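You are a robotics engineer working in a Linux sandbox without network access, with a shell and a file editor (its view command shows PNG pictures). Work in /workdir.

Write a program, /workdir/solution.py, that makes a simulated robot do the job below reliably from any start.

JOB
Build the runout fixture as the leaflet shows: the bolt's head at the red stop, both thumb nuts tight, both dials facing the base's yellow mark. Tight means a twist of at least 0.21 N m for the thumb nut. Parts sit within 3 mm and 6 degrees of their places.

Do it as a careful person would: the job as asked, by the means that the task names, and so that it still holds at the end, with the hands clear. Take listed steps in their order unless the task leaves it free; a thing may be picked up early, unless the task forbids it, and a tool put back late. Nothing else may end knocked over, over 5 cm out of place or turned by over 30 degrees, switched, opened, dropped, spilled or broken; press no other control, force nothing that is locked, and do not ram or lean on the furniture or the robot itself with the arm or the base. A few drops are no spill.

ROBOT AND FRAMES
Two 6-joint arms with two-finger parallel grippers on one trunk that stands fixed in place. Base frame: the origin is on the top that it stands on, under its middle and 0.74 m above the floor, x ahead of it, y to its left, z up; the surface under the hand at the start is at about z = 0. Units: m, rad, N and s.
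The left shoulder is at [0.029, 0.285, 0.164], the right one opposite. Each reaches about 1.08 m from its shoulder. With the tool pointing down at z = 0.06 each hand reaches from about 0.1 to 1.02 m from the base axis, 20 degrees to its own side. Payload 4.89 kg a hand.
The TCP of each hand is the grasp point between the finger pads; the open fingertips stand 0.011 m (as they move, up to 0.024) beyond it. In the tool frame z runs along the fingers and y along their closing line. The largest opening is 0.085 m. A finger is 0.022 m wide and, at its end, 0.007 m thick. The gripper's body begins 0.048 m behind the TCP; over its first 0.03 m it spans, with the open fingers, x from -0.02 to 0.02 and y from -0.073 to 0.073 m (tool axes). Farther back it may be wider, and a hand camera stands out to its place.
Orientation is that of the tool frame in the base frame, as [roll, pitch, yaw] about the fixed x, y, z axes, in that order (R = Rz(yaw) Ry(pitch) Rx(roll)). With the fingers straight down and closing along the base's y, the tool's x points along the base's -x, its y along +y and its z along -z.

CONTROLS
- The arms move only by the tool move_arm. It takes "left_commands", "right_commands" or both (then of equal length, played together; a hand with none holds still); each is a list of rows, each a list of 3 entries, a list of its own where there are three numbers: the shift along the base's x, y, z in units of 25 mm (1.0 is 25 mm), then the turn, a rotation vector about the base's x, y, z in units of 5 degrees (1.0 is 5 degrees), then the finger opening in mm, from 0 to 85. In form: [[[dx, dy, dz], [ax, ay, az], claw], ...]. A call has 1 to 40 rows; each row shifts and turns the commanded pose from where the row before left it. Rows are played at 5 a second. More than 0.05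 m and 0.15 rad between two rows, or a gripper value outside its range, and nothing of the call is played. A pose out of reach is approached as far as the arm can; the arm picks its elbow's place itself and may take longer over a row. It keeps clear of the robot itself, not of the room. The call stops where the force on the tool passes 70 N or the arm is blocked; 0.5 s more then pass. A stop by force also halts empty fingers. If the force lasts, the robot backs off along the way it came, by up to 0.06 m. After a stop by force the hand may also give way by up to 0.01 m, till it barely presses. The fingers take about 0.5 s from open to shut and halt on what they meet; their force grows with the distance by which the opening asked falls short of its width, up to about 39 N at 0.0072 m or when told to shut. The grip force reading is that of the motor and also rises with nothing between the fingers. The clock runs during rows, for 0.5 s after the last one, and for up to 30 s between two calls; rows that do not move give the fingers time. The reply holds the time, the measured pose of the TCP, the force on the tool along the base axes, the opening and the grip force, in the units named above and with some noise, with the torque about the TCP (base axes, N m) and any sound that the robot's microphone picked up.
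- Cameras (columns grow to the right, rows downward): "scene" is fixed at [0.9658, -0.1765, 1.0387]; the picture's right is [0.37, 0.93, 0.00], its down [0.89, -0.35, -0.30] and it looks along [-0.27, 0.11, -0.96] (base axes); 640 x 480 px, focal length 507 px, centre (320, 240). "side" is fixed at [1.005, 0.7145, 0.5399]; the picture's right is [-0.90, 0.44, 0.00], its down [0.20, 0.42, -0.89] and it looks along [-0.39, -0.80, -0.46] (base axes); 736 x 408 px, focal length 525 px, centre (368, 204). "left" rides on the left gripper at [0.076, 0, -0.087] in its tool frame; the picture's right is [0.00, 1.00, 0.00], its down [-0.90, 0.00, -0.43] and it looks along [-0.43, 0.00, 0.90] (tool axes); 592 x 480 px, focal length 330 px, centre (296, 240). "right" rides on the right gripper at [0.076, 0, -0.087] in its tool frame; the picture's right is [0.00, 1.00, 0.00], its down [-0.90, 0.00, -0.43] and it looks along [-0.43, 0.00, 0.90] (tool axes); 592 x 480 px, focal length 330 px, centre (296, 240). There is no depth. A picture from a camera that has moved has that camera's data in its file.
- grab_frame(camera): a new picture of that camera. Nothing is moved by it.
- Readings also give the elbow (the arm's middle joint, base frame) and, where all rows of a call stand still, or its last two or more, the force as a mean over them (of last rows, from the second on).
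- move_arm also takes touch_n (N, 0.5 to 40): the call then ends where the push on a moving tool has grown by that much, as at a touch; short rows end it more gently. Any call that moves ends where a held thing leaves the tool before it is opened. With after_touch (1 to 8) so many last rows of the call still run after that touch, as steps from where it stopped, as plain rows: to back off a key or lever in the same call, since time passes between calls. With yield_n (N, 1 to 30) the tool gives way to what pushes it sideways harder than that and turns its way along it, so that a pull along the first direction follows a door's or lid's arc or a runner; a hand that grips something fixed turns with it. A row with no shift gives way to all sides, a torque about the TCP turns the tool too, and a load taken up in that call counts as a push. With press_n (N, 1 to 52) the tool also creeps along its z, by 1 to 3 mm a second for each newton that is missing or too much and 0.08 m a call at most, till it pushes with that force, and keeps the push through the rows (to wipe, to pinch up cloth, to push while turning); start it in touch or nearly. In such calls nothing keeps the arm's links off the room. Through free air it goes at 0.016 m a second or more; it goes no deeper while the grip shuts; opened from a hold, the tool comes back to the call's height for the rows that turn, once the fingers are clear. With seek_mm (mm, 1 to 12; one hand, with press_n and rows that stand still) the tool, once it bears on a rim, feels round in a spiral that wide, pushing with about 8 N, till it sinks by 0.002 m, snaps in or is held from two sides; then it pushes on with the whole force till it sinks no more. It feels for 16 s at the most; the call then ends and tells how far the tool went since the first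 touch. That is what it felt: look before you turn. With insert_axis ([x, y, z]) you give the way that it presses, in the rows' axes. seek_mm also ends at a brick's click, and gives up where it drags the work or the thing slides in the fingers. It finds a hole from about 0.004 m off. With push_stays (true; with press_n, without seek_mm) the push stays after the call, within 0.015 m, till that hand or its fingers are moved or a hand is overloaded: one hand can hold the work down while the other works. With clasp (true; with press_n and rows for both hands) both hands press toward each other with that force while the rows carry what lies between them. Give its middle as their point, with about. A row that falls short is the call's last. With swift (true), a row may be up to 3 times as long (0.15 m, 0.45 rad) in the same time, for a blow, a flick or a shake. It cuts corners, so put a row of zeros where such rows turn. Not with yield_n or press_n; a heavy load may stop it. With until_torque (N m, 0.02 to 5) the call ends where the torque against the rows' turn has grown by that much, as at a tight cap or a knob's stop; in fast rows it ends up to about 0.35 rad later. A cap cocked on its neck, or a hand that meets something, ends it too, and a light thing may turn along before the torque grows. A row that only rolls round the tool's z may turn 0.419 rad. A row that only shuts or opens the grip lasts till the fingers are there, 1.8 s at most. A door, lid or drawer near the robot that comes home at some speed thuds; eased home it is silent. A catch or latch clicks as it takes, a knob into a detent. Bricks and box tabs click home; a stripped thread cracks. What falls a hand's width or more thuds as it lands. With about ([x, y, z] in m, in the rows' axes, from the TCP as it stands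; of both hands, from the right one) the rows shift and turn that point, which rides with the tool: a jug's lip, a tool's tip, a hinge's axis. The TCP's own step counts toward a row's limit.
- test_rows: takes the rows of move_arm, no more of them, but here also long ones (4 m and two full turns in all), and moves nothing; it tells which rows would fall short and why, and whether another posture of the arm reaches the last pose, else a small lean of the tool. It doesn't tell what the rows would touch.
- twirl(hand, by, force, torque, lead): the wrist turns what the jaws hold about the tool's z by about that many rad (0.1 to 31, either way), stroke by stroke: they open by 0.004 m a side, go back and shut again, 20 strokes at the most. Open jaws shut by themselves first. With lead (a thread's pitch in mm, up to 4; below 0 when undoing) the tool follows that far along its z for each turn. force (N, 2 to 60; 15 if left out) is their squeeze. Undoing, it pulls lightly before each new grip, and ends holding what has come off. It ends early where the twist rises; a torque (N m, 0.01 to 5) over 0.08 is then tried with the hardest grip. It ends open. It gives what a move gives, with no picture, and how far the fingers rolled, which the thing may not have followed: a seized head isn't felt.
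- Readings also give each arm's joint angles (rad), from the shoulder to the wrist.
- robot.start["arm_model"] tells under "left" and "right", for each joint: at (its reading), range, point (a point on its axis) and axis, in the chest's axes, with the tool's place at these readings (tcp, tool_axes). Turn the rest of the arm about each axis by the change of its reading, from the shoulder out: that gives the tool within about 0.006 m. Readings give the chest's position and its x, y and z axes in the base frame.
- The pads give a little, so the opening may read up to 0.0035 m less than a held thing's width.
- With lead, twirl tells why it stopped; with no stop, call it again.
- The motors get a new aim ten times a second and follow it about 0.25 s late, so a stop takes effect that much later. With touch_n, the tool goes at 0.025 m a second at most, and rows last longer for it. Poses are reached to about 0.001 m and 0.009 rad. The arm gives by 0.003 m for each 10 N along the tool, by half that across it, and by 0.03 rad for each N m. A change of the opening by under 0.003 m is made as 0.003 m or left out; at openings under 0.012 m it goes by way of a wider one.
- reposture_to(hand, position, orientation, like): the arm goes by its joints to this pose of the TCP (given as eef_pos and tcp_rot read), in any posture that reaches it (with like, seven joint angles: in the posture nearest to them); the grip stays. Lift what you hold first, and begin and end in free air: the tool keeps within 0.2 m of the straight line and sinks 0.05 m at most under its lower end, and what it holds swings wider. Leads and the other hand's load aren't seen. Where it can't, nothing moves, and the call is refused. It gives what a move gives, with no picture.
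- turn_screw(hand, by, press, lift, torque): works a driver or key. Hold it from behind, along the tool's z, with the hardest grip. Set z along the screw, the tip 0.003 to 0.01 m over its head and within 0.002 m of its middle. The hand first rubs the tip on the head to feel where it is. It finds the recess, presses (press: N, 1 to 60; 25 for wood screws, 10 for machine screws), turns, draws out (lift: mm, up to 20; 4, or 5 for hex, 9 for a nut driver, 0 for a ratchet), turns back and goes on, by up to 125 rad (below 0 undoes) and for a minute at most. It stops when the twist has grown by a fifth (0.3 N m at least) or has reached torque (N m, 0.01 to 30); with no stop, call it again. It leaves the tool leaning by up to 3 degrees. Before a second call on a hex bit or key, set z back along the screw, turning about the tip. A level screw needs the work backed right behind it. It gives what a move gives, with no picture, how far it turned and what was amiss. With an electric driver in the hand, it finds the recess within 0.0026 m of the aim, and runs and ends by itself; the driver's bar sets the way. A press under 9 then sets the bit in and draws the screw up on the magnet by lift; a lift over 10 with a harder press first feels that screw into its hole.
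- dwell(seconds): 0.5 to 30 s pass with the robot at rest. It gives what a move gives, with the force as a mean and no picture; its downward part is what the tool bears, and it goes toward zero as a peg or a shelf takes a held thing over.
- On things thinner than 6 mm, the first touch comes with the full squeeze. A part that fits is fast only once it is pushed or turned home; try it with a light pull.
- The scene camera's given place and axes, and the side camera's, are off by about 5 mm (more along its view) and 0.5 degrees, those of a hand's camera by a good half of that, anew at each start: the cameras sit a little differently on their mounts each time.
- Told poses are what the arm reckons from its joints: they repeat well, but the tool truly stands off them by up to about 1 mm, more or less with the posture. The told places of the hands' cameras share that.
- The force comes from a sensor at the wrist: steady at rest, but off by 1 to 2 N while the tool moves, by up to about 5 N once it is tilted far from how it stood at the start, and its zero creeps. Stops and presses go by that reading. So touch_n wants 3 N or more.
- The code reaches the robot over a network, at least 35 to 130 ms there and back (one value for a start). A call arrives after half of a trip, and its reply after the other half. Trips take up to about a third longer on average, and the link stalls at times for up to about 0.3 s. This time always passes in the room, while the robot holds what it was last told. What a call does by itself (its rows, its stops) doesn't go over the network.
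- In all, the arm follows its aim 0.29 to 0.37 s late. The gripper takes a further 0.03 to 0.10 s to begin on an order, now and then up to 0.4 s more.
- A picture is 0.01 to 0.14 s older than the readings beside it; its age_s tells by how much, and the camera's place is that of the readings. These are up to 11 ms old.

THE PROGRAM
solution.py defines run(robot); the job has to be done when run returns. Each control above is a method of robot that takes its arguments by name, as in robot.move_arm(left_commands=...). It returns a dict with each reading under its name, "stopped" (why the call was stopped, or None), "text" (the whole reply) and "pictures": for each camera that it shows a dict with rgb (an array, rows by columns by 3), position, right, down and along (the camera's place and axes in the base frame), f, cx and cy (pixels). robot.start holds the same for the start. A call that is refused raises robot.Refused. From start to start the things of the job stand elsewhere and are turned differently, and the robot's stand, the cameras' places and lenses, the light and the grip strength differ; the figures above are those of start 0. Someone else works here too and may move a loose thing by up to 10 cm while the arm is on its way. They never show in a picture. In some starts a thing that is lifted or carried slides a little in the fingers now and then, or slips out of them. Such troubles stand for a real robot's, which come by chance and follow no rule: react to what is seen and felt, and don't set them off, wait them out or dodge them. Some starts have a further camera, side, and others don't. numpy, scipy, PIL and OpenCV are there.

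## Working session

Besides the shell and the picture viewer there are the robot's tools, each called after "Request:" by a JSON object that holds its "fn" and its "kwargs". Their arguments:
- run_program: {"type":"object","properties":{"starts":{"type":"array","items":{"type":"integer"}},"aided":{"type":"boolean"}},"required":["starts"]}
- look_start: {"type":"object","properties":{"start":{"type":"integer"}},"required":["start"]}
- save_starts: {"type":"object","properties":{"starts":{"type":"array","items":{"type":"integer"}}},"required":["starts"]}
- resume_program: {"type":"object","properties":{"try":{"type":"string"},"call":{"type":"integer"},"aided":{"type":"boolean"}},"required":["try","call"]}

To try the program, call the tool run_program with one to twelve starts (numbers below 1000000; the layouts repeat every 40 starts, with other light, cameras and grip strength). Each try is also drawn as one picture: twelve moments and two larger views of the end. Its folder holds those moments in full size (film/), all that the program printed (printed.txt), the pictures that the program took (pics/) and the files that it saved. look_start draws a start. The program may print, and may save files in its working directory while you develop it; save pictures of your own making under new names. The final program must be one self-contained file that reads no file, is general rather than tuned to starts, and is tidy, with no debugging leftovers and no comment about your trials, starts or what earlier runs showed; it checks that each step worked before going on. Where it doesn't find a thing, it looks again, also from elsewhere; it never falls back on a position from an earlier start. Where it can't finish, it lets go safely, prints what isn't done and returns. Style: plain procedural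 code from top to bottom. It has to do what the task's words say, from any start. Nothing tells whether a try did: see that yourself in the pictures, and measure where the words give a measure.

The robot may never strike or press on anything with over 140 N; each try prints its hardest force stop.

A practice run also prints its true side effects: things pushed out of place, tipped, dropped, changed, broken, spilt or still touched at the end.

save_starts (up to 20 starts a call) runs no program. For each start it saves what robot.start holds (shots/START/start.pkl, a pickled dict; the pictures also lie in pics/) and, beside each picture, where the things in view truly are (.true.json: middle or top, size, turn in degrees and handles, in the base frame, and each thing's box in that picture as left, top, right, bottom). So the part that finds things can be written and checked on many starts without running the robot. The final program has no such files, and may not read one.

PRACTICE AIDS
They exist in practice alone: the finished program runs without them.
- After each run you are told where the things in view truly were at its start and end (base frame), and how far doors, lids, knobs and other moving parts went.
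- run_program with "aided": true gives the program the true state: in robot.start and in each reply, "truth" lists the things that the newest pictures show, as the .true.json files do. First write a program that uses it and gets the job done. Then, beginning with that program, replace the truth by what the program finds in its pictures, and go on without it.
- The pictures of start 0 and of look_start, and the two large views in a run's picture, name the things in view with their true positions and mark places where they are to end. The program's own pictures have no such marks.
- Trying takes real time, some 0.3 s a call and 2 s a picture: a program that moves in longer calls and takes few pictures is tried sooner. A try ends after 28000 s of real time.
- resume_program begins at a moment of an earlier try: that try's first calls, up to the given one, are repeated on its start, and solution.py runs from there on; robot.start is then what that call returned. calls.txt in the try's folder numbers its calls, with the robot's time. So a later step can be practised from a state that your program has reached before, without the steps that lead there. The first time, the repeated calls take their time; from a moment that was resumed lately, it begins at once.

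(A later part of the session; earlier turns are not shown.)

```bash
cd /workdir && cat src/a_head.py src/b_geom.py src/c_parts.py
```

```text
"""Builds the runout fixture: dowels, risers, vee blocks, stop, bolt, columns, bridge, washers, thumb nuts, dials.

Every part is a small solid model. The hand cameras find a part by fitting its edges in several pictures, a height map
of the bench decides how it can be gripped and carried, and every step is checked by feel and by sight.
Lengths are in metres, except in the tables of shapes, which are in millimetres.
"""
from functools import lru_cache
from types import SimpleNamespace as Record

import cv2
import numpy as np
from scipy.spatial import cKDTree
from scipy.spatial.transform import Rotation

MM = 0.001
EYE = np.eye(4)
X, Y, Z = np.eye(3)


class Trouble(Exception):
    """A step did not work and may be tried again."""


class Stuck(Exception):
    """The job cannot be finished."""


# ---------------------------------------------------------------- frames and solids

def frame(at=(0, 0, 0), turn=(0, 0, 0)):
    """A 4x4 pose from a position and a rotation vector."""
    pose = np.eye(4)
    pose[:3, :3] = Rotation.from_rotvec(turn).as_matrix()
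    pose[:3, 3] = at
    return pose


def shift(x, y, z):
    """A shift in millimetres."""
    return frame(np.array([x, y, z]) * MM)


def spin(axis, degrees):
    return frame(turn=np.radians(degrees) * np.asarray(axis, float))


def moved(pose, by=(0, 0, 0), turn=(0, 0, 0)):
    """The pose turned about its own origin and shifted, both along the outer axes."""
    result = frame(pose[:3, 3] + by, turn)
    result[:3, :3] = result[:3, :3] @ pose[:3, :3]
    return result


def gap(start, end):
    """The shift and the rotation vector that lead from one pose to another."""
    return end[:3, 3] - start[:3, 3], Rotation.from_matrix(end[:3, :3] @ start[:3, :3].T).as_rotvec()


def apply(pose, points):
    return points @ pose[:3, :3].T + pose[:3, 3]


def inverse(pose):
    return np.linalg.inv(pose)


def norm(vectors):
    return np.linalg.norm(vectors, axis=-1)


def unit(vectors):
    return vectors / (norm(vectors)[..., None] + 1e-12)


def degrees_between(a, b):
    return np.degrees(np.arccos(np.clip(unit(a) @ unit(b), -1, 1)))


def steps(low, high, most):
    return np.linspace(low, high, int(np.ceil((high - low) / most)) + 1)


def lattice(*axes):
    return np.stack(np.meshgrid(*axes, indexing="ij"), -1).reshape(-1, len(axes))


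def rectangle(length, width, x=0, y=0):
    return np.array([[1, -1], [1, 1], [-1, 1], [-1, -1]]) * [length / 2, width / 2] + [x, y]


def circle(diameter, x=0, y=0, sides=24):
    angle = np.arange(sides) * 2 * np.pi / sides
    return np.c_[np.cos(angle), np.sin(angle)] * diameter * 0.502 + [x, y]


def edge_samples(a, b, one, other, smooth, pitch):
    """Points along an edge; each row holds place, direction, the two face normals and whether it is rounded."""
    count = max(1, round(norm(b - a) / pitch))
    points = a + (np.arange(count)[:, None] + 0.5) / count * (b - a)
    return np.c_[points * MM, np.tile(np.r_[unit(b - a), one, other, smooth], (count, 1))]


def placed_edges(edges, place):
    turned = edges[:, 3:12].reshape(-1, 3) @ place[:3, :3].T
    return np.c_[apply(place, edges[:, :3]), turned.reshape(-1, 9), edges[:, 12]]


def prism(outline, low, high, place=EYE, pitch=2.5, skin=1.5):
    """A convex solid: an anticlockwise outline drawn along z. With many sides it counts as round."""
    outline = np.asarray(outline, float)
    foot, top = (np.c_[outline, np.full(len(outline), z)] for z in (low, high))
    sides = unit(np.cross(np.roll(foot, -1, 0) - foot, Z))
    edges, points = [], []
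    for i, side in enumerate(sides):
        j = (i + 1) % len(sides)
        edges += [edge_samples(foot[i], foot[j], side, -Z, 0, pitch), edge_samples(top[i], top[j], side, Z, 0, pitch),
                  edge_samples(foot[j], top[j], side, sides[j], len(sides) > 8, pitch)]
        length = norm(foot[j] - foot[i])
        wall = lattice(steps(0, length, skin), steps(0, high - low, skin))
        points.append(foot[i] + wall[:, :1] / length * (foot[j] - foot[i]) + wall[:, 1:] * Z)
    offsets = (sides * foot).sum(1)
    cap = lattice(*(steps(a, b, skin) for a, b in zip(outline.min(0), outline.max(0))), [low, high])
    points.append(cap[(cap @ sides.T <= offsets + 1e-6).all(1)])
    normals = np.vstack([sides, Z, -Z]) @ place[:3, :3].T
    return Record(normals=normals, offsets=np.r_[offsets, high, -low] * MM + normals @ place[:3, 3],
                  edges=placed_edges(np.vstack(edges), place), skin=apply(place, np.vstack(points) * MM),
                  corners=apply(place, np.vstack([foot, top]) * MM))


def block(xs, ys, zs, **options):
    return prism(rectangle(abs(xs[1] - xs[0]), abs(ys[1] - ys[0]), np.mean(xs), np.mean(ys)), *sorted(zs), **options)


def mark(outline, z, facing=1, place=EYE, pitch=2.5):
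    """The rim of a hole or a label on a flat face."""
    points = np.c_[outline, np.full(len(outline), z)]
    edges = [edge_samples(a, b, facing * Z, facing * Z, 0, pitch) for a, b in zip(points, np.roll(points, -1, 0))]
    return placed_edges(np.vstack(edges), place)


def depth_in(solid, points):
    return (solid.offsets - points @ solid.normals.T).min(-1)


def shape(solids, marks=()):
    """Solids joined into one model, without the edges that lie in the joints."""
    edges = list(marks)
    for solid in solids:
        own = solid.edges
        keep = np.ones(len(own), bool)
        for other in solids:
            if other is not solid:
                for side in (-1, 1):
                    keep &= depth_in(other, own[:, :3] + side * 0.2 * MM * unit(own[:, 6:9] - own[:, 9:12])) < 0
        edges.append(own[keep])
    skin = np.vstack([solid.skin for solid in solids])
    return Record(solids=solids, edges=np.vstack(edges), skin=skin, radius=norm(skin).max(),
                  corners=np.vstack([solid.corners for solid in solids]))


def screened(points, eye, solids):
    """Which of the points are hidden from the eye by one of the solids."""
    hidden = np.zeros(len(points), bool)
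    for solid in solids:
        near = solid.offsets - 0.25 * MM - points @ solid.normals.T
        far = solid.offsets - 0.25 * MM - solid.normals @ eye
        crossing = near / (near - far + 1e-12)
        enter = np.where(near < 0, np.where(far < 0, 2, crossing), 0).max(1)
        leave = np.where(far < 0, crossing, 1).min(1)
        hidden |= enter < leave
    return hidden


# ---------------------------------------------------------------- the kit

ALONG_X = spin(Y, 90) @ spin(Z, 90)
ALONG_Y = spin(X, -90)
MAT_TOP, BASE_TOP = 10, 30


def rod(diameter, low, high, x=0, y=0, place=EYE, **options):
    return prism(circle(diameter, x, y, 24 if diameter > 15 else 16), low, high, place, **options)


def holes(diameter, places, z, facing=1):
    return [mark(circle(diameter, x, y, 24 if diameter > 15 else 16), z, facing) for x, y in places]


def through_holes(diameter, places, half):
    return holes(diameter, places, half) + holes(diameter, places, -half, -1)


def ring(outer, inner, height):
    return shape([rod(outer, 0, height)], holes(inner, [(0, 0)], height))


PAIR = [(0, -20), (0, 20)]
BASE = shape([block((-45, 45), (-155, 155), (MAT_TOP, BASE_TOP))],
             holes(13.4, [(20, 62), (-20, 62), (20, -62), (-20, -62), (0, -100)], BASE_TOP)
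             + [mark(rectangle(21.6, 21.6, 0, y), BASE_TOP) for y in (-130, 130)])
DOWEL = shape([rod(12, -15.7, 15.7), rod(9.6, -17, 17)])
RISER = shape([block((-15, 15), (-32, 32), (-6, 6))], through_holes(13.7, PAIR, 6))
VEE = shape([prism([(0, -14), (32, -14), (32, 14), (14.5, 14), (0, -0.5)], -15, 15, ALONG_X),
             prism([(0, -14), (0, -0.5), (-14.5, 14), (-32, 14), (-32, -14)], -15, 15, ALONG_X)],
            holes(13.7, PAIR, -14, -1))
VEE.edges = VEE.edges[(abs(VEE.edges[:, 3]) < 0.9) | (abs(VEE.edges[:, 1]) > MM)]
VEE.edges[(abs(VEE.edges[:, 3]) > 0.9) & (abs(VEE.edges[:, 1]) < 20 * MM), 12] = 1
STOP = shape([rod(14, -20, 31.2), rod(12.4, -32, 32)])
BOLT = shape([rod(15.7, -75, 83.3, place=ALONG_Y), rod(12, 83.3, 85, place=ALONG_Y), rod(22, -85, -84.2, place=ALONG_Y),
              prism(circle(27.4, sides=6), -84.2, -75.6, ALONG_Y)])
COLUMN = shape([block((-10, 10), (-10, 10), (-55, 27)), rod(10, 27, 53.5), rod(8.4, 53.5, 55)])
BRIDGE = shape([block((-15, 15), (-145, 145), (-6, 6))],
               through_holes(11, [(0, -130), (0, 130)], 6) + through_holes(8.7, [(0, -33), (0, 33)], 6))
WASHER = shape([rod(26, -2, 2)], through_holes(11, [(0, 0)], 2))
NUT = shape([rod(28, -3, 8), rod(18, -8, -3)], through_holes(11.5, [(0, 0)], 8))
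DIAL = shape([rod(*step, place=ALONG_X) for step in ((49.7, -9, -8), (51.8, -8, 6), (53.8, 6, 8.8), (47.3, 8.8, 10.6))]
             + [rod(7, 25.5, 35), rod(11.6, -31, -25.5), rod(8, -48.7, -31), rod(4, -67, -48.7)])
STEM = Record(solids=DIAL.solids, radius=DIAL.radius, edges=DIAL.edges[norm(DIAL.edges[:, 1:3]) > 27.5 * MM])
POST = ring(22, 9, 40)
LEAN = spin(Y, -30)
LEAFLET = shape([block((-3, 0), (-213, 213), (0, 306), place=LEAN), block((-187, -5), (-213, 213), (0, 3), skin=3)]
                + [prism([(-5, 0), (-125, 208), (-180, 0)], y - 2, y + 2, spin(X, 90), skin=3) for y in (-130, 130)],
                [mark(rectangle(404, height, 0, 141), 0, 1, LEAN @ ALONG_X) for height in (266, 89)])
LEAFLET.edges = LEAFLET.edges[apply(inverse(LEAN), LEAFLET.edges[:, :3])[:, 0] > -MM]

# The mat and its holders, in the bench frame: the base's middle at table height, x toward its yellow mark.
MAT = (-73, 213), (-358, 358)
RINGS = [(x, -195) for x in (-5, 55, 115, 175)]
POSTS = [(-15, 225), (-15, 315)]
SOCKETS = [(100, 197), (170, 197)]
PEGS = [(100, 265), (170, 265)]
HOLDERS = ([(shape([block(*MAT, (0, MAT_TOP))]), EYE), (BASE, EYE)]
           + [(ring(22, 14, 10), shift(x, y, MAT_TOP)) for x, y in RINGS + [(-35, -262)]]
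           + [(POST, shift(x, y, MAT_TOP)) for x, y in POSTS]
           + [(shape([block((-16, 16), (-16, 16), (0, 14))]), shift(x, y, MAT_TOP)) for x, y in SOCKETS]
           + [(shape([rod(18, 0, 8), rod(9, 8, 12)]), shift(x, y, MAT_TOP)) for x, y in PEGS]
           + [(shape([block((-22, 22), (-6, 6), (0, 14))]), shift(105, y, MAT_TOP)) for y in (-87, 87)]
           + [(shape([block((-15, 15), (-6, 6), (0, 15))]), shift(175, y, MAT_TOP)) for y in (-48, 48)])


def hold(place, width, across, up, cost=0):
    """A place for the pads: they close along the place's y and should cover the patch in its x and z."""
    return Record(place=place, width=width, cost=cost, patch=apply(place, lattice(steps(*across, 2), [0], steps(*up, 1)) * MM))


def kind(model, count, sure, rests, fold, flips, holds, homes=()):
    """sure: the least score of a true fit. rests: the model's axes that point up when it lies still. fold: how many
    turns about z look alike (24: round). flips: whether it is the same upside down. homes: its places in holders."""
    turns = [spin(Z, 360 * k / fold) for k in range(fold)]
    return Record(model=model, count=count, sure=sure, rests=rests, round=fold == 24, turns=turns, holds=holds,
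                  homes=homes, alike=turns + [spin(Y, 180) @ turn for turn in turns if flips])


CROSS = spin(Z, 90)
KINDS = {
    "bridge": kind(BRIDGE, 1, 0.4, [Z], 2, True, [hold(CROSS, 30, (-11, 11), (-5, 6))], [shift(105, 0, 24)]),
    "bolt": kind(BOLT, 1, 0.3, [Z], 1, True, [hold(CROSS, 16, (-11, 11), (-6, 6))], [shift(175, 0, 26)]),
    "column": kind(COLUMN, 2, 0.3, [Z, X], 4, False, [hold(EYE, 20, (-10, 10), (3, 27))],
                   [shift(x, y, 65) for x, y in SOCKETS]),
    "stop": kind(STOP, 1, 0.35, [Z, X], 24, False, [hold(EYE, 14, (0, 0), (12, 32)), hold(ALONG_Y, 64, (-4, 4), (-4, 4), 2)],
                 [shift(-35, -262, 42)]),
    "washer": kind(WASHER, 2, 0.38, [Z], 24, True, [hold(EYE, 26, (0, 0), (-3.5, 2))], [shift(x, y, 20) for x, y in PEGS]),
    "dial": kind(DIAL, 2, 0.3, [X, -X], 1, False, [hold(shift(0.6, 0, 0) @ CROSS, 19, (-11, 11), (-4, 24), -1), hold(EYE, 8, (-5, 5), (-50, -36), 4)]
                 + [hold(spin(X, turn), 54, (-9, 9), (-2, 2), (turn / 50) ** 2) for turn in range(-45, 46, 15)],
                 [shift(x, y, 81) @ spin(Z, yaw) for x, y in POSTS for yaw in range(0, 180, 15)]),
    "riser": kind(RISER, 2, 0.4, [Z, X], 2, True, [hold(CROSS, 30, (-11, 11), (-3.5, 6)), hold(EYE, 64, (-11, 11), (-3.5, 6))]),
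    "vee": kind(VEE, 2, 0.33, [Z, X, -Z, Y], 2, False, [hold(CROSS, 30, (-11, 11), (-10, 0)), hold(EYE, 64, (-11, 11), (-6, 12))]),
    "nut": kind(NUT, 2, 0.36, [Z, X, -Z], 24, False, [hold(EYE, 28, (0, 0), (-3, 8))]),
    "dowel": kind(DOWEL, 4, 0.27, [Z, X], 24, True, [hold(EYE, 12, (0, 0), (1, 16)), hold(ALONG_Y, 34, (-4, 4), (-4, 4), 2)],
                  [shift(x, y, 27) for x, y in RINGS]),
}
PERCHES = {"dial": [unit(Y + 0.45 * Z)]}  # further axes that may point up
LOOK_ALIKE = {"vee": [spin(Y, turn) for turn in (-20, 20, 90, 180, 270)],
              "nut": [spin(Y, 180), spin(Y, 180) @ shift(0, 0, -5)],
              "column": [shift(0, 0, z) @ spin(Y, turn) for z in (-28, 0, 28) for turn in (0, 180)],
              "dial": [spin(X, turn) for turn in range(6, 360, 6)] + [spin(a, turn) for a in (Y, Z) for turn in (-12, 12)]}

# The leaflet's steps in their order, each with the pose in which the part is to end.
STEPS = ([("dowel", shift(x, y, 35)) for y in (-62, 62) for x in (-20, 20)]
         + [("riser", shift(0, y, 36) @ CROSS) for y in (-62, 62)]
         + [("vee", shift(0, y, 56) @ CROSS) for y in (-62, 62)]
         + [("stop", shift(0, -100, 50)), ("bolt", shift(0, -7.7, 67))]
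         + [("column", shift(0, y, 73)) for y in (-130, 130)]
         + [("bridge", shift(0, 0, 106))]
         + [("washer", shift(0, y, 114)) for y in (-130, 130)]
         + [("nut", shift(0, y, 124)) for y in (-130, 130)]
         + [("dial", shift(0, y, 143)) for y in (-33, 33)])
```

```bash
cd /workdir && cat src/d_see.py
```

```text
# ---------------------------------------------------------------- fitting models to pictures

SLOPE = np.float32(1 / 4096)  # the unit in which colour slopes are stored


def sharpened(image):
    """The image, sharpened if its clearest edges are soft."""
    fine, coarse = (cv2.dilate(np.hypot(cv2.Sobel(grey, -1, 1, 0), cv2.Sobel(grey, -1, 0, 1)), None)
                    for grey in (image.mean(2), cv2.GaussianBlur(image.mean(2), (0, 0), 1.5)))
    sharpness = np.median((fine / (coarse + 1))[coarse >= np.percentile(coarse, 98)])
    return image + float(np.clip(1.8 * (2.2 - sharpness), 0, 1.2)) * (image - cv2.GaussianBlur(image, (0, 0), 1.2))


def make_view(picture, pose, blinds=()):
    """A picture with its camera pose, its colour slopes and the solids of the hand that block the sight."""
    image = cv2.GaussianBlur(sharpened(picture["rgb"].astype(np.float32)), (0, 0), 0.6)
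    level = cv2.GaussianBlur(image.mean(2), (0, 0), 4)[..., None] + 25
    view = Record(rgb=picture["rgb"], pose=pose, f=picture["f"], centre=np.array([picture["cx"], picture["cy"]]) - 0.5,
                  slopes=[np.int16(np.rint(cv2.Sobel(image, -1, *order) / (8 * SLOPE * level))) for order in ((1, 0), (0, 1))],
                  open=np.zeros(image.shape[:2], np.uint8))
    view.open[4:-4, 4:-4] = 1
    for outline in blinds:
        cv2.fillConvexPoly(view.open, cv2.convexHull(np.int32(view.f * outline + view.centre)), 0)
    return view


def project(view, points):
    local = (points - view.pose[:3, 3]) @ view.pose[:3, :3]
    return view.f * local[..., :2] / np.maximum(local[..., 2:], 0.01) + view.centre


def pixel_values(image, pixels):
    column, row = np.moveaxis(np.rint(pixels).astype(int), -1, 0)
    return image[np.clip(row, 0, image.shape[0] - 1), np.clip(column, 0, image.shape[1] - 1)]


def visible_edges(view, model, pose, others=()):
    """The model's edge points that the camera can see, in the outer frame."""
    eye = apply(inverse(pose), view.pose[:3, 3])
    edges = model.edges
    ray = unit(eye - edges[:, :3])
    one, other = (ray * edges[:, 6:9]).sum(1), (ray * edges[:, 9:12]).sum(1)
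    edges = edges[np.where(edges[:, 12] > 0, one * other < 0, np.maximum(one, other) > 0.05)]
    edges = placed_edges(edges[~screened(edges[:, :3], eye, model.solids)], pose)
    edges = edges[pixel_values(view.open, project(view, edges[:, :3])) > 0]
    for thing in others:
        back = inverse(thing.pose)
        edges = edges[~screened(apply(back, edges[:, :3]), apply(back, view.pose[:3, 3]), thing.model.solids)]
    return edges


def match_edges(view, edges, reach):
    """For each edge point: how its pixel moves across the edge per metre, how far off the nearest picture edge is,
    and how clear that is (0 to 1)."""
    points = edges[:, :3]
    pixels = project(view, points)
    along = unit(project(view, points + 0.1 * MM * edges[:, 3:6]) - pixels)
    across = along[:, ::-1] * [1, -1]
    offsets = np.arange(-np.ceil(4 * reach) - 1, np.ceil(4 * reach) + 2) / 2
    probes = (pixels[:, None] + offsets[:, None] * across[:, None]).astype(np.float32)
    right, down = (cv2.remap(slope, probes, None, cv2.INTER_CUBIC) * SLOPE for slope in view.slopes)
    strength = (norm(right * across[:, None, :1] + down * across[:, None, 1:])
                - 0.8 * norm(right * along[:, None, :1] + down * along[:, None, 1:]))
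    middle = np.maximum(strength[:, 1:-1], 0)
    peaks = (middle >= strength[:, :-2]) & (middle > strength[:, 2:])
    worth = peaks * middle / (middle + 0.08) * np.exp(-0.5 * (offsets[1:-1] / reach) ** 2)
    best = worth.argmax(1)
    a, b, c = (strength[np.arange(len(best)), best + k] for k in range(3))
    miss = offsets[best + 1] + 0.5 * np.clip(0.5 * (a - c) / (a - 2 * b + c - 1e-9), -1, 1)
    depth = (points - view.pose[:3, 3]) @ view.pose[:3, 2]
    pull = np.c_[view.f * across, -(across * (pixels - view.centre)).sum(1)] / depth[:, None]
    return pull @ view.pose[:3, :3].T, miss, worth.max(1)


def robust_step(rows, misses, worth, reach, stiffness):
    """The least-squares step that explains the misses, with far-off matches counting little."""
    step = np.zeros(rows.shape[1])
    for _ in range(4):
        weighted = rows.T * worth / (1 + (2 * (misses - rows @ step) / reach) ** 2)
        step = np.linalg.solve(weighted @ rows + np.diag(stiffness), weighted @ misses)
    return step


def fit(model, pose, views, others=(), reaches=(4, 3, 2, 1.5, 1, 1), freedom=np.eye(6)):
    """Moves the model onto the pictures' edges, along the given mixtures of shift and turn.
    Returns the pose and a score from 0 to 1."""
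    score = 0
    for reach in reaches:
        matches = []
        for view in views:
            edges = visible_edges(view, model, pose, others)
            if len(edges):
                pull, miss, worth = match_edges(view, edges, reach)
                matches.append(np.c_[pull, np.cross(edges[:, :3] - pose[:3, 3], pull), miss, worth])
        if not matches:
            return pose, 0
        matches = np.vstack(matches)
        stiffness = freedom ** 2 @ np.repeat([1, model.radius ** 2], 3) / (1.5 * MM) ** 2
        step = robust_step(matches[:, :6] @ freedom.T, matches[:, 6], matches[:, 7], reach, stiffness) @ freedom
        pose = moved(pose, step[:3], step[3:])
        score = matches[:, 7].sum() / (len(matches) + 10)
    return pose, score


def snapshot(view, model, pose, others):
    """A model made of the edges that this picture shows clearly, just where it shows them."""
    edges = visible_edges(view, model, pose, others)
    if len(edges):
        pull, miss, worth = match_edges(view, edges, 2)
        edges[:, :3] += pull * (miss / (pull ** 2).sum(1))[:, None]
        edges[:, 6:] = np.r_[-view.pose[:3, 2], -view.pose[:3, 2], 0]
        edges = edges[worth > 0.25]
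    return Record(edges=placed_edges(edges, inverse(pose)), solids=[], radius=model.radius)


def calibrate(views, tools, mount, base):
    """Fits the camera's place on the hand and the base's place, given the tool poses of views of the base."""
    for reach in (10, 8, 6, 4, 3, 2, 1.5, 1, 1):
        matches = []
        for view, tool in zip(views, tools):
            view.pose = tool @ mount
            edges = visible_edges(view, BASE, base)
            edges = edges[edges[:, 2] > base[2, 3] + (BASE_TOP - 0.5) * MM]
            pull, miss, worth = match_edges(view, edges, reach)
            camera = [-part @ tool[:3, :3] for part in (pull, np.cross(edges[:, :3] - view.pose[:3, 3], pull))]
            matches.append(np.c_[np.hstack(camera), pull, np.cross(edges[:, :3] - base[:3, 3], pull)[:, 2], miss, worth])
        matches = np.vstack(matches)
        step = robust_step(matches[:, :10], matches[:, 10], matches[:, 11], reach, np.full(10, 1e3))
        mount, base = moved(mount, step[:3], step[3:6]), moved(base, step[6:9], step[9] * Z)
    return mount, base, matches[:, 11].mean()


# ---------------------------------------------------------------- searching for models

CELL = 2.5 * MM
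BINS = 8


def edge_pixels(view, known):
    """Rays through the picture's edge points that the known things do not explain, rays through points a little
    farther along those edges, and their clearness."""
    explained = 1 - view.open
    for other in known:
        column, row = np.rint(project(view, visible_edges(view, other.model, other.pose)[:, :3])).astype(int).T
        explained[row, column] = 1
        if other.model is LEAFLET:
            cv2.fillConvexPoly(explained, cv2.convexHull(np.int32(project(view, apply(other.pose, LEAFLET.corners)))), 1)
    explained = cv2.dilate(explained, np.ones((5, 5), np.uint8))
    right, down = (slope * SLOPE for slope in view.slopes)
    xx, xy, yy = (cv2.GaussianBlur((a * b).sum(2), (0, 0), 0.7) for a, b in ((right, right), (right, down), (down, down)))
    strength = np.hypot(xx - yy, 2 * xy) ** 0.5
    row, column = np.nonzero((strength > 0.025) & (explained == 0))
    angle = np.arctan2(2 * xy[row, column], (xx - yy)[row, column]) / 2
    pixels, across, strength_here = np.c_[column, row], np.c_[np.cos(angle), np.sin(angle)], strength[row, column]
    ridge = strength_here >= np.maximum(pixel_values(strength, pixels + across), pixel_values(strength, pixels - across))
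    rays = [np.c_[(p[ridge] - view.centre) / view.f, np.ones(ridge.sum())] @ view.pose[:3, :3].T
            for p in (pixels, pixels + across[:, ::-1] * [1, -1])]
    return rays[0], rays[1], (strength_here / (strength_here + 0.08))[ridge]


def direction_bin(vectors):
    return np.arctan2(vectors[:, 1], vectors[:, 0]) / np.pi * BINS


def edge_volume(views, low, high, top, known=()):
    """For each height, direction and place: how well the pictures agree on a level edge there (0 to 255)."""
    size = np.ceil((high - low) / CELL).astype(int)
    cells = lattice(*map(np.arange, size)) * CELL + low
    rays = [edge_pixels(view, known) for view in views]
    volume = np.zeros((int(top / CELL) + 1, BINS, *size), np.uint8)
    for layer in range(len(volume)):
        total, seen = np.zeros((*size, BINS), np.float32), np.full(len(cells), 0.5, np.float32)
        for view, (first, second, worth) in zip(views, rays):
            eye = view.pose[:3, 3]
            here, ahead = (eye[:2] + (layer * CELL - eye[2]) * ray[:, :2] / ray[:, 2:] for ray in (first, second))
            index = np.rint((here - low) / CELL).astype(int)
            inside = ((index >= 0) & (index < size)).all(1) & (first[:, 2] < 0)
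            direction = np.floor(direction_bin(ahead - here)[inside]).astype(int)
            votes = np.zeros_like(total)
            for turn in (0, 1):
                np.maximum.at(votes, (*index[inside].T, (direction + turn) % BINS), worth[inside])
            total += votes + cv2.dilate(votes, np.ones((3, 3), np.uint8))
            seen += pixel_values(view.open, project(view, np.c_[cells, np.full(len(cells), layer * CELL)]))
        volume[layer] = np.moveaxis(total * 127 / seen.reshape(*size, 1), 2, 0)
    return volume


def template(model, pose):
    """The volume's cells, from the model's middle, where its edges show from above."""
    edges = placed_edges(model.edges, pose)
    one, other = edges[:, 8], edges[:, 11]
    edges = edges[np.where(edges[:, 12] > 0, one * other < 0, np.maximum(one, other) > 0.3) & (abs(edges[:, 5]) < 0.75)]
    back = inverse(pose)
    edges = edges[~screened(apply(back, edges[:, :3]), apply(back, Z), model.solids)]
    edges = edges[::len(edges) // 60 + 1]
    return np.rint([edges[:, 2] / CELL, direction_bin(edges[:, 3:5]), *edges[:, :2].T / CELL]).astype(int)


def search(model, attitudes, volume, low, count):
    """The best places for the model in any of the attitudes (poses that fix its turn and height)."""
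    rim = int(model.radius / CELL) + 2
    size = volume.shape[2:]
    windows = np.lib.stride_tricks.sliding_window_view(np.pad(volume, [(0, 0), (0, 0), (rim, rim), (rim, rim)]), size, (2, 3))
    best, choice = np.zeros(size, np.float32), np.zeros(size, int)
    for number, attitude in enumerate(attitudes):
        layer, direction, x, y = template(model, attitude)
        keep = layer < len(volume)
        score = windows[layer[keep], direction[keep] % BINS, x[keep] + rim, y[keep] + rim].sum(0, np.uint16)
        score = score * np.float32(1 / (keep.sum() + 4))
        choice[score > best] = number
        np.maximum(best, score, out=best)
    peaks = np.argwhere(best == cv2.dilate(best, np.ones((5, 5), np.uint8)))
    peaks = peaks[np.argsort(-best[tuple(peaks.T)])[:count]]
    return [moved(attitudes[choice[tuple(peak)]], np.r_[low + peak * CELL, 0]) for peak in peaks]
```

```bash
cd /workdir && cat src/e_find.py
```

```text
# ---------------------------------------------------------------- telling what lies where

FLAT = np.eye(6)[[0, 1, 5]]
UNDER_MAT = block(*MAT, (-100, MAT_TOP), pitch=999, skin=999)
NUDGES = [nudge for axis in (X, Y, Z, -X, -Y, -Z) for nudge in (frame(3 * MM * axis), spin(axis, 8), spin(axis, 24))]
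TABLE_LOW, TABLE_HIGH = np.array([-0.26, -0.52]), np.array([0.30, 0.52])


def thing(name, model, pose, state):
    """state: fixed (not a part), loose, held, or set (in its final place)."""
    return Record(name=name, model=model, pose=pose, state=state, tight=False)


def near(things, point, reach, but=None):
    return [t for t in things if t is not but and t.state != "held" and norm(t.pose[:3, 3] - point) < reach + t.model.radius]


def views_of(views, point, most=7):
    showing = [view for view in views if pixel_values(view.open, project(view, point))]
    return sorted(showing, key=lambda view: norm(view.pose[:3, 3] - point))[:most]


def turn_between(start, end):
    axis = np.cross(start, end)
    return np.radians(degrees_between(start, end)) * (unit(axis) if norm(axis) > 1e-6 else Y)


def resting(model, pose, floor):
    """The pose moved up or down till the model's lowest point is at the floor's height."""
    return moved(pose, (floor * MM - apply(pose, model.corners)[:, 2].min()) * Z)


def attitudes(sort, rest, tilts, floors):
    """The ways in which a part can lie on floors of these heights with that axis up, level or leaning."""
    poses = []
    for tilt in tilts if sort.model.radius < 0.08 else (0,):
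        ways = 1 if not tilt else 2 if sort.round else round(0.4 * tilt)
        for way in range(ways):
            lean = spin(Y, tilt) @ spin(Z, 360 * way / ways) @ frame(turn=turn_between(rest, Z))
            step = 360 if sort.round and lean[2, 2] ** 2 > 0.99 else min(15, 0.4 / sort.model.radius)
            poses += [resting(sort.model, spin(Z, yaw) @ lean, floor) for yaw in np.arange(0, 360, step) for floor in floors]
    return poses


def levelled(sort, pose):
    """The nearest pose in which the part sits in a holder or lies flat, or None."""
    for home in sort.homes:
        if norm(home[:3, 3] - pose[:3, 3]) < 4 * MM and abs(pose[2, 2]) > 0.95:
            pose = moved(pose, turn=turn_between(pose[:3, 2], np.sign(pose[2, 2]) * Z))
            return moved(pose, (home[2, 3] - pose[2, 3]) * Z)
    ups = [pose[:3, :3] @ turn[:3, :3] @ rest for rest in sort.rests for turn in sort.alike]
    if sort.round and len(sort.rests) > 1:
        ups.append(unit(Z - pose[2, 2] * pose[:3, 2]))
    up = max(ups, key=lambda axis: axis[2])
    pose = moved(pose, turn=turn_between(up, Z))
    flat = min((resting(sort.model, pose, floor) for floor in (0, MAT_TOP, BASE_TOP)), key=lambda p: abs(p[2, 3] - pose[2, 3]))
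    return flat if degrees_between(up, Z) < 20 and abs(flat[2, 3] - pose[2, 3]) < 3 * MM else None


def dial_side(pose, views):
    """Above zero where the views say that the dial's printed face is where the pose has it, below zero where not."""
    votes = 0
    disc = np.vstack([circle(diameter, sides=60) for diameter in range(4, 44, 2)]) * MM
    for view in views:
        facing = unit(view.pose[:3, 3] - pose[:3, 3]) @ pose[:3, 0]
        pixels = project(view, apply(pose, np.c_[np.full(len(disc), np.sign(facing) * 9.5 * MM), disc]))
        if abs(facing) > 0.4 and pixel_values(view.open, pixels).mean() > 0.9:
            colours = pixel_values(cv2.GaussianBlur(view.rgb, (0, 0), 0.8), pixels).astype(float)
            red = (colours[:, 0] - colours[:, 1]) / (colours.mean(1) + 25)
            needle = np.clip((np.percentile(red, 99.5) - np.median(red)) / 0.035 - 1, -1, 2)
            votes += facing * (needle + np.clip((np.median(colours) - 170) / 100, -0.7, 0.7))
    return votes


def sunk(model, pose):
    """How deep the model reaches into the table or the mat."""
    corners = apply(pose, model.corners)
    return max(-corners[:, 2].min(), depth_in(UNDER_MAT, corners).max())


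def touches(model, pose, others):
    points = apply(pose, model.skin[::5])
    return any(depth_in(solid, apply(inverse(t.pose), points)).max() > -2.5 * MM for t in others for solid in t.model.solids)


def may_lean(model, pose, others):
    """Whether the model is at the mat's edge or touches one of the other things."""
    inland = depth_in(UNDER_MAT, apply(pose, model.skin[::5]) * [1, 1, 0] - 0.05 * Z)
    return inland.min() < 2 * MM and inland.max() > -2 * MM or touches(model, pose, others)


def best_fit(model, guesses, views, others=(), **options):
    return max((fit(model, guess, views, others, **options) for guess in guesses), key=lambda found: found[1])


def fit_part(name, pose, views, things, thorough=False):
    """Fits a part near a guess. Poses that reach into the table or the mat count less, and a level pose is taken
    where it explains the pictures about as well as a leaning one."""
    sort, nudges = KINDS[name], NUDGES if thorough else []
    views = views_of(views, pose[:3, 3])
    others = [t for t in near(things, pose[:3, 3], sort.model.radius + 0.04) if t.model is not HOLDERS[0][0]]

    def best(guesses, **options):
        fits = [fit(sort.model, guess, views, others, **options) for guess in guesses]
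        return max(((p, s - np.clip(30 * (sunk(sort.model, p) - MM), 0, 0.15)) for p, s in fits), key=lambda found: found[1])

    pose, score = best([pose], reaches=(6,) * thorough + (4, 3, 2, 1.5, 1, 1))
    for _ in range(4 if thorough else 2 * (name in LOOK_ALIKE and score > sort.sure - 0.1)):
        rivals = sorted((pose @ other for other in LOOK_ALIKE.get(name, ())), key=lambda p: -fit(sort.model, p, views, (), (2,))[1])
        rival, rival_score = best(rivals[:5] + [pose @ nudge for nudge in nudges])
        if rival_score < score + 0.003:
            break
        pose, score = rival, rival_score
    if name == "dial" and dial_side(pose, views) < 0:
        pose, score = best([pose @ spin(Z, 180) @ nudge for nudge in [EYE] + nudges])
    flat = levelled(sort, pose)
    if flat is not None:
        flat, flat_score = best([shift(*by, 0) @ flat for by in lattice(*[(-1.5, 0, 1.5) if thorough else (0,)] * 2)], freedom=FLAT)
        if flat_score > score - (0.05 if may_lean(sort.model, pose, others) else 0.12):
            pose, score = flat, max(score, flat_score)
    if sort.round and abs(pose[2, 2]) < 0.9999:
        level = unit(np.cross(Z, pose[:3, 2]))
        pose[:3, :2] = np.c_[np.cross(level, pose[:3, 2]), level]
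    return pose, score


def is_started(pose, seat):
    """Whether a part at this pose is in line with a seat and in it, though perhaps not all the way."""
    by = gap(seat, pose)[0]
    return norm(by[:2]) < 3 * MM and -3 * MM < by[2] < 10.5 * MM


def overlaps(name, pose, things):
    """Whether a part at this pose would reach into the table or into a known thing, its own seat aside."""
    sort = KINDS[name]
    points = apply(pose, sort.model.skin[::7])
    seats = [*sort.homes, *(goal for step, goal in STEPS if step == name)]
    seated = any(is_started(pose, seat) for seat in seats)
    inside = points[:, 2] < -3 * MM
    for other in near(things, pose[:3, 3], sort.model.radius):
        if other.state == "loose" or other.name == name or not seated:
            local = apply(inverse(other.pose), points)
            for solid in other.model.solids:
                inside |= depth_in(solid, local) > (-MM if other.model is LEAFLET else 1.5 * MM)
            if other.state != "fixed" and norm(other.pose[:3, 3] - pose[:3, 3]) < 8 * MM:
                return True
    return inside.mean() > 0.04


def floats(model, pose, things):
    return apply(pose, model.corners)[:, 2].min() > 0.034 and not touches(model, pose, near(things, pose[:3, 3], model.radius))


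def others_than(job, part):
    return [t for t in job.things if t is not part]


def forget(job, part, why):
    """Strikes a part off the map, so that it is looked for again, and believed less readily at the same spot."""
    job.things = others_than(job, part)
    job.doubted.append(part)
    job.searches = [(part.pose[:3, 3], 60), (None, 0.03), (part.pose[:3, 3], 15)]
    return Trouble(f"the {part.name} {why}")


def missing(job, name):
    return KINDS[name].count - sum(t.name == name for t in job.things)


def accept(job, guesses, views, surer):
    """Adds the guesses that fit best as loose parts, while parts of their kind are missing."""
    fits = [(name, *fit_part(name, pose, views, job.things)) for name, pose in guesses if not overlaps(name, pose, job.things)]
    doubts = [KINDS[name].sure - score + 0.03 * sum(t.name == name and norm(gap(t.pose, pose)[0]) < 8 * MM for t in job.doubted)
              for name, pose, score in fits]
    for (name, pose, _), doubt in sorted(zip(fits, doubts), key=lambda pair: pair[1]):
        model = KINDS[name].model
        if doubt < -surer and missing(job, name) and not (overlaps(name, pose, job.things) or floats(model, pose, job.things)):
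            note("found", name, pose, pose, KINDS[name].sure - doubt)  # dev
            job.things.append(thing(name, model, pose, "loose"))


def identify(job, views, low=TABLE_LOW, high=TABLE_HIGH, floors=(0, MAT_TOP)):
    """Looks in the views for the parts whose place is not known: in their holders and places first, then anywhere."""
    begun = STEPS[:sum(t.state == "set" for t in job.things) + 2]
    likely = [(name, home) for name, sort in KINDS.items() for home in sort.homes] + begun
    for tilts, surer in ((0,), 0.08), ((0, 15, 30, 45), 0):
        accept(job, [(name, pose) for name, pose in likely if missing(job, name)], views, max(surer, 0.03))
        wanted = [name for name in KINDS if missing(job, name)]
        if wanted:
            volume = edge_volume(views, low, high, 0.06 + max(floors) * MM, [t for t in job.things if t.state != "held"])
            accept(job, [(name, pose) for name in wanted for rest in KINDS[name].rests + PERCHES.get(name, []) for pose in
                         search(KINDS[name].model, attitudes(KINDS[name], rest, tilts, floors), volume, low, 16)], views, surer)


def find_base(view):
    low, high = np.array([0.25, -0.4]), np.array([0.75, 0.4])
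    volume = edge_volume([view], low, high, 0.035)
    guesses = search(BASE, [spin(Z, yaw) for yaw in range(-30, 31, 2)], volume, low, 5)
    return best_fit(BASE, guesses, [view], freedom=FLAT)


def find_leaflet(view):
    low, high = np.array([-0.32, -0.45]), np.array([-0.05, 0.45])
    guesses = search(LEAFLET, [spin(Z, yaw) for yaw in range(-20, 21)], edge_volume([view], low, high, 0.27), low, 6)
    pose, _ = best_fit(LEAFLET, guesses, [view], freedom=FLAT)
    return best_fit(LEAFLET, [pose @ shift(0, y, 0) for y in range(-30, 31, 6)], [view], freedom=FLAT)


def find_clutter(views):
    """Points that fill the big, brightly coloured things beside the mat, such as cloths."""
    xs, ys, zs = steps(-0.45, 0.3, 0.01), steps(-0.8, 0.8, 0.01), steps(0.01, 0.14, 0.01)
    points = lattice(xs, ys, zs)
    border = lattice(steps(-0.05, 0.2, 0.01), [-0.38, 0.38], [0])
    colours = [cv2.cvtColor(cv2.medianBlur(view.rgb, 7), cv2.COLOR_RGB2HSV).astype(int) for view in views]
    wood = np.median(np.concatenate([pixel_values(hsv, project(view, border))[pixel_values(view.open, project(view, border)) > 0, 0]
                                     for view, hsv in zip(views, colours)]))
    votes, seen = np.zeros((2, len(points)))
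    for view, hsv in zip(views, colours):
        vivid = (abs((hsv[..., 0] - wood + 90) % 180 - 90) > 5) & (hsv[..., 1] > 85)
        pixels = project(view, points)
        seen += pixel_values(view.open, pixels)
        votes += pixel_values(view.open * vivid, pixels)
    full = (votes >= np.maximum(2, 0.7 * seen)) & (abs(points[:, 1]) > MAT[1][1] * MM - 0.05)
    full = np.logical_and.accumulate(full.reshape(len(xs), len(ys), len(zs)), 2)
    full &= cv2.morphologyEx(np.uint8(full[..., 0]), cv2.MORPH_OPEN, np.ones((5, 5), np.uint8))[..., None] > 0
    return points[full.ravel()]
```

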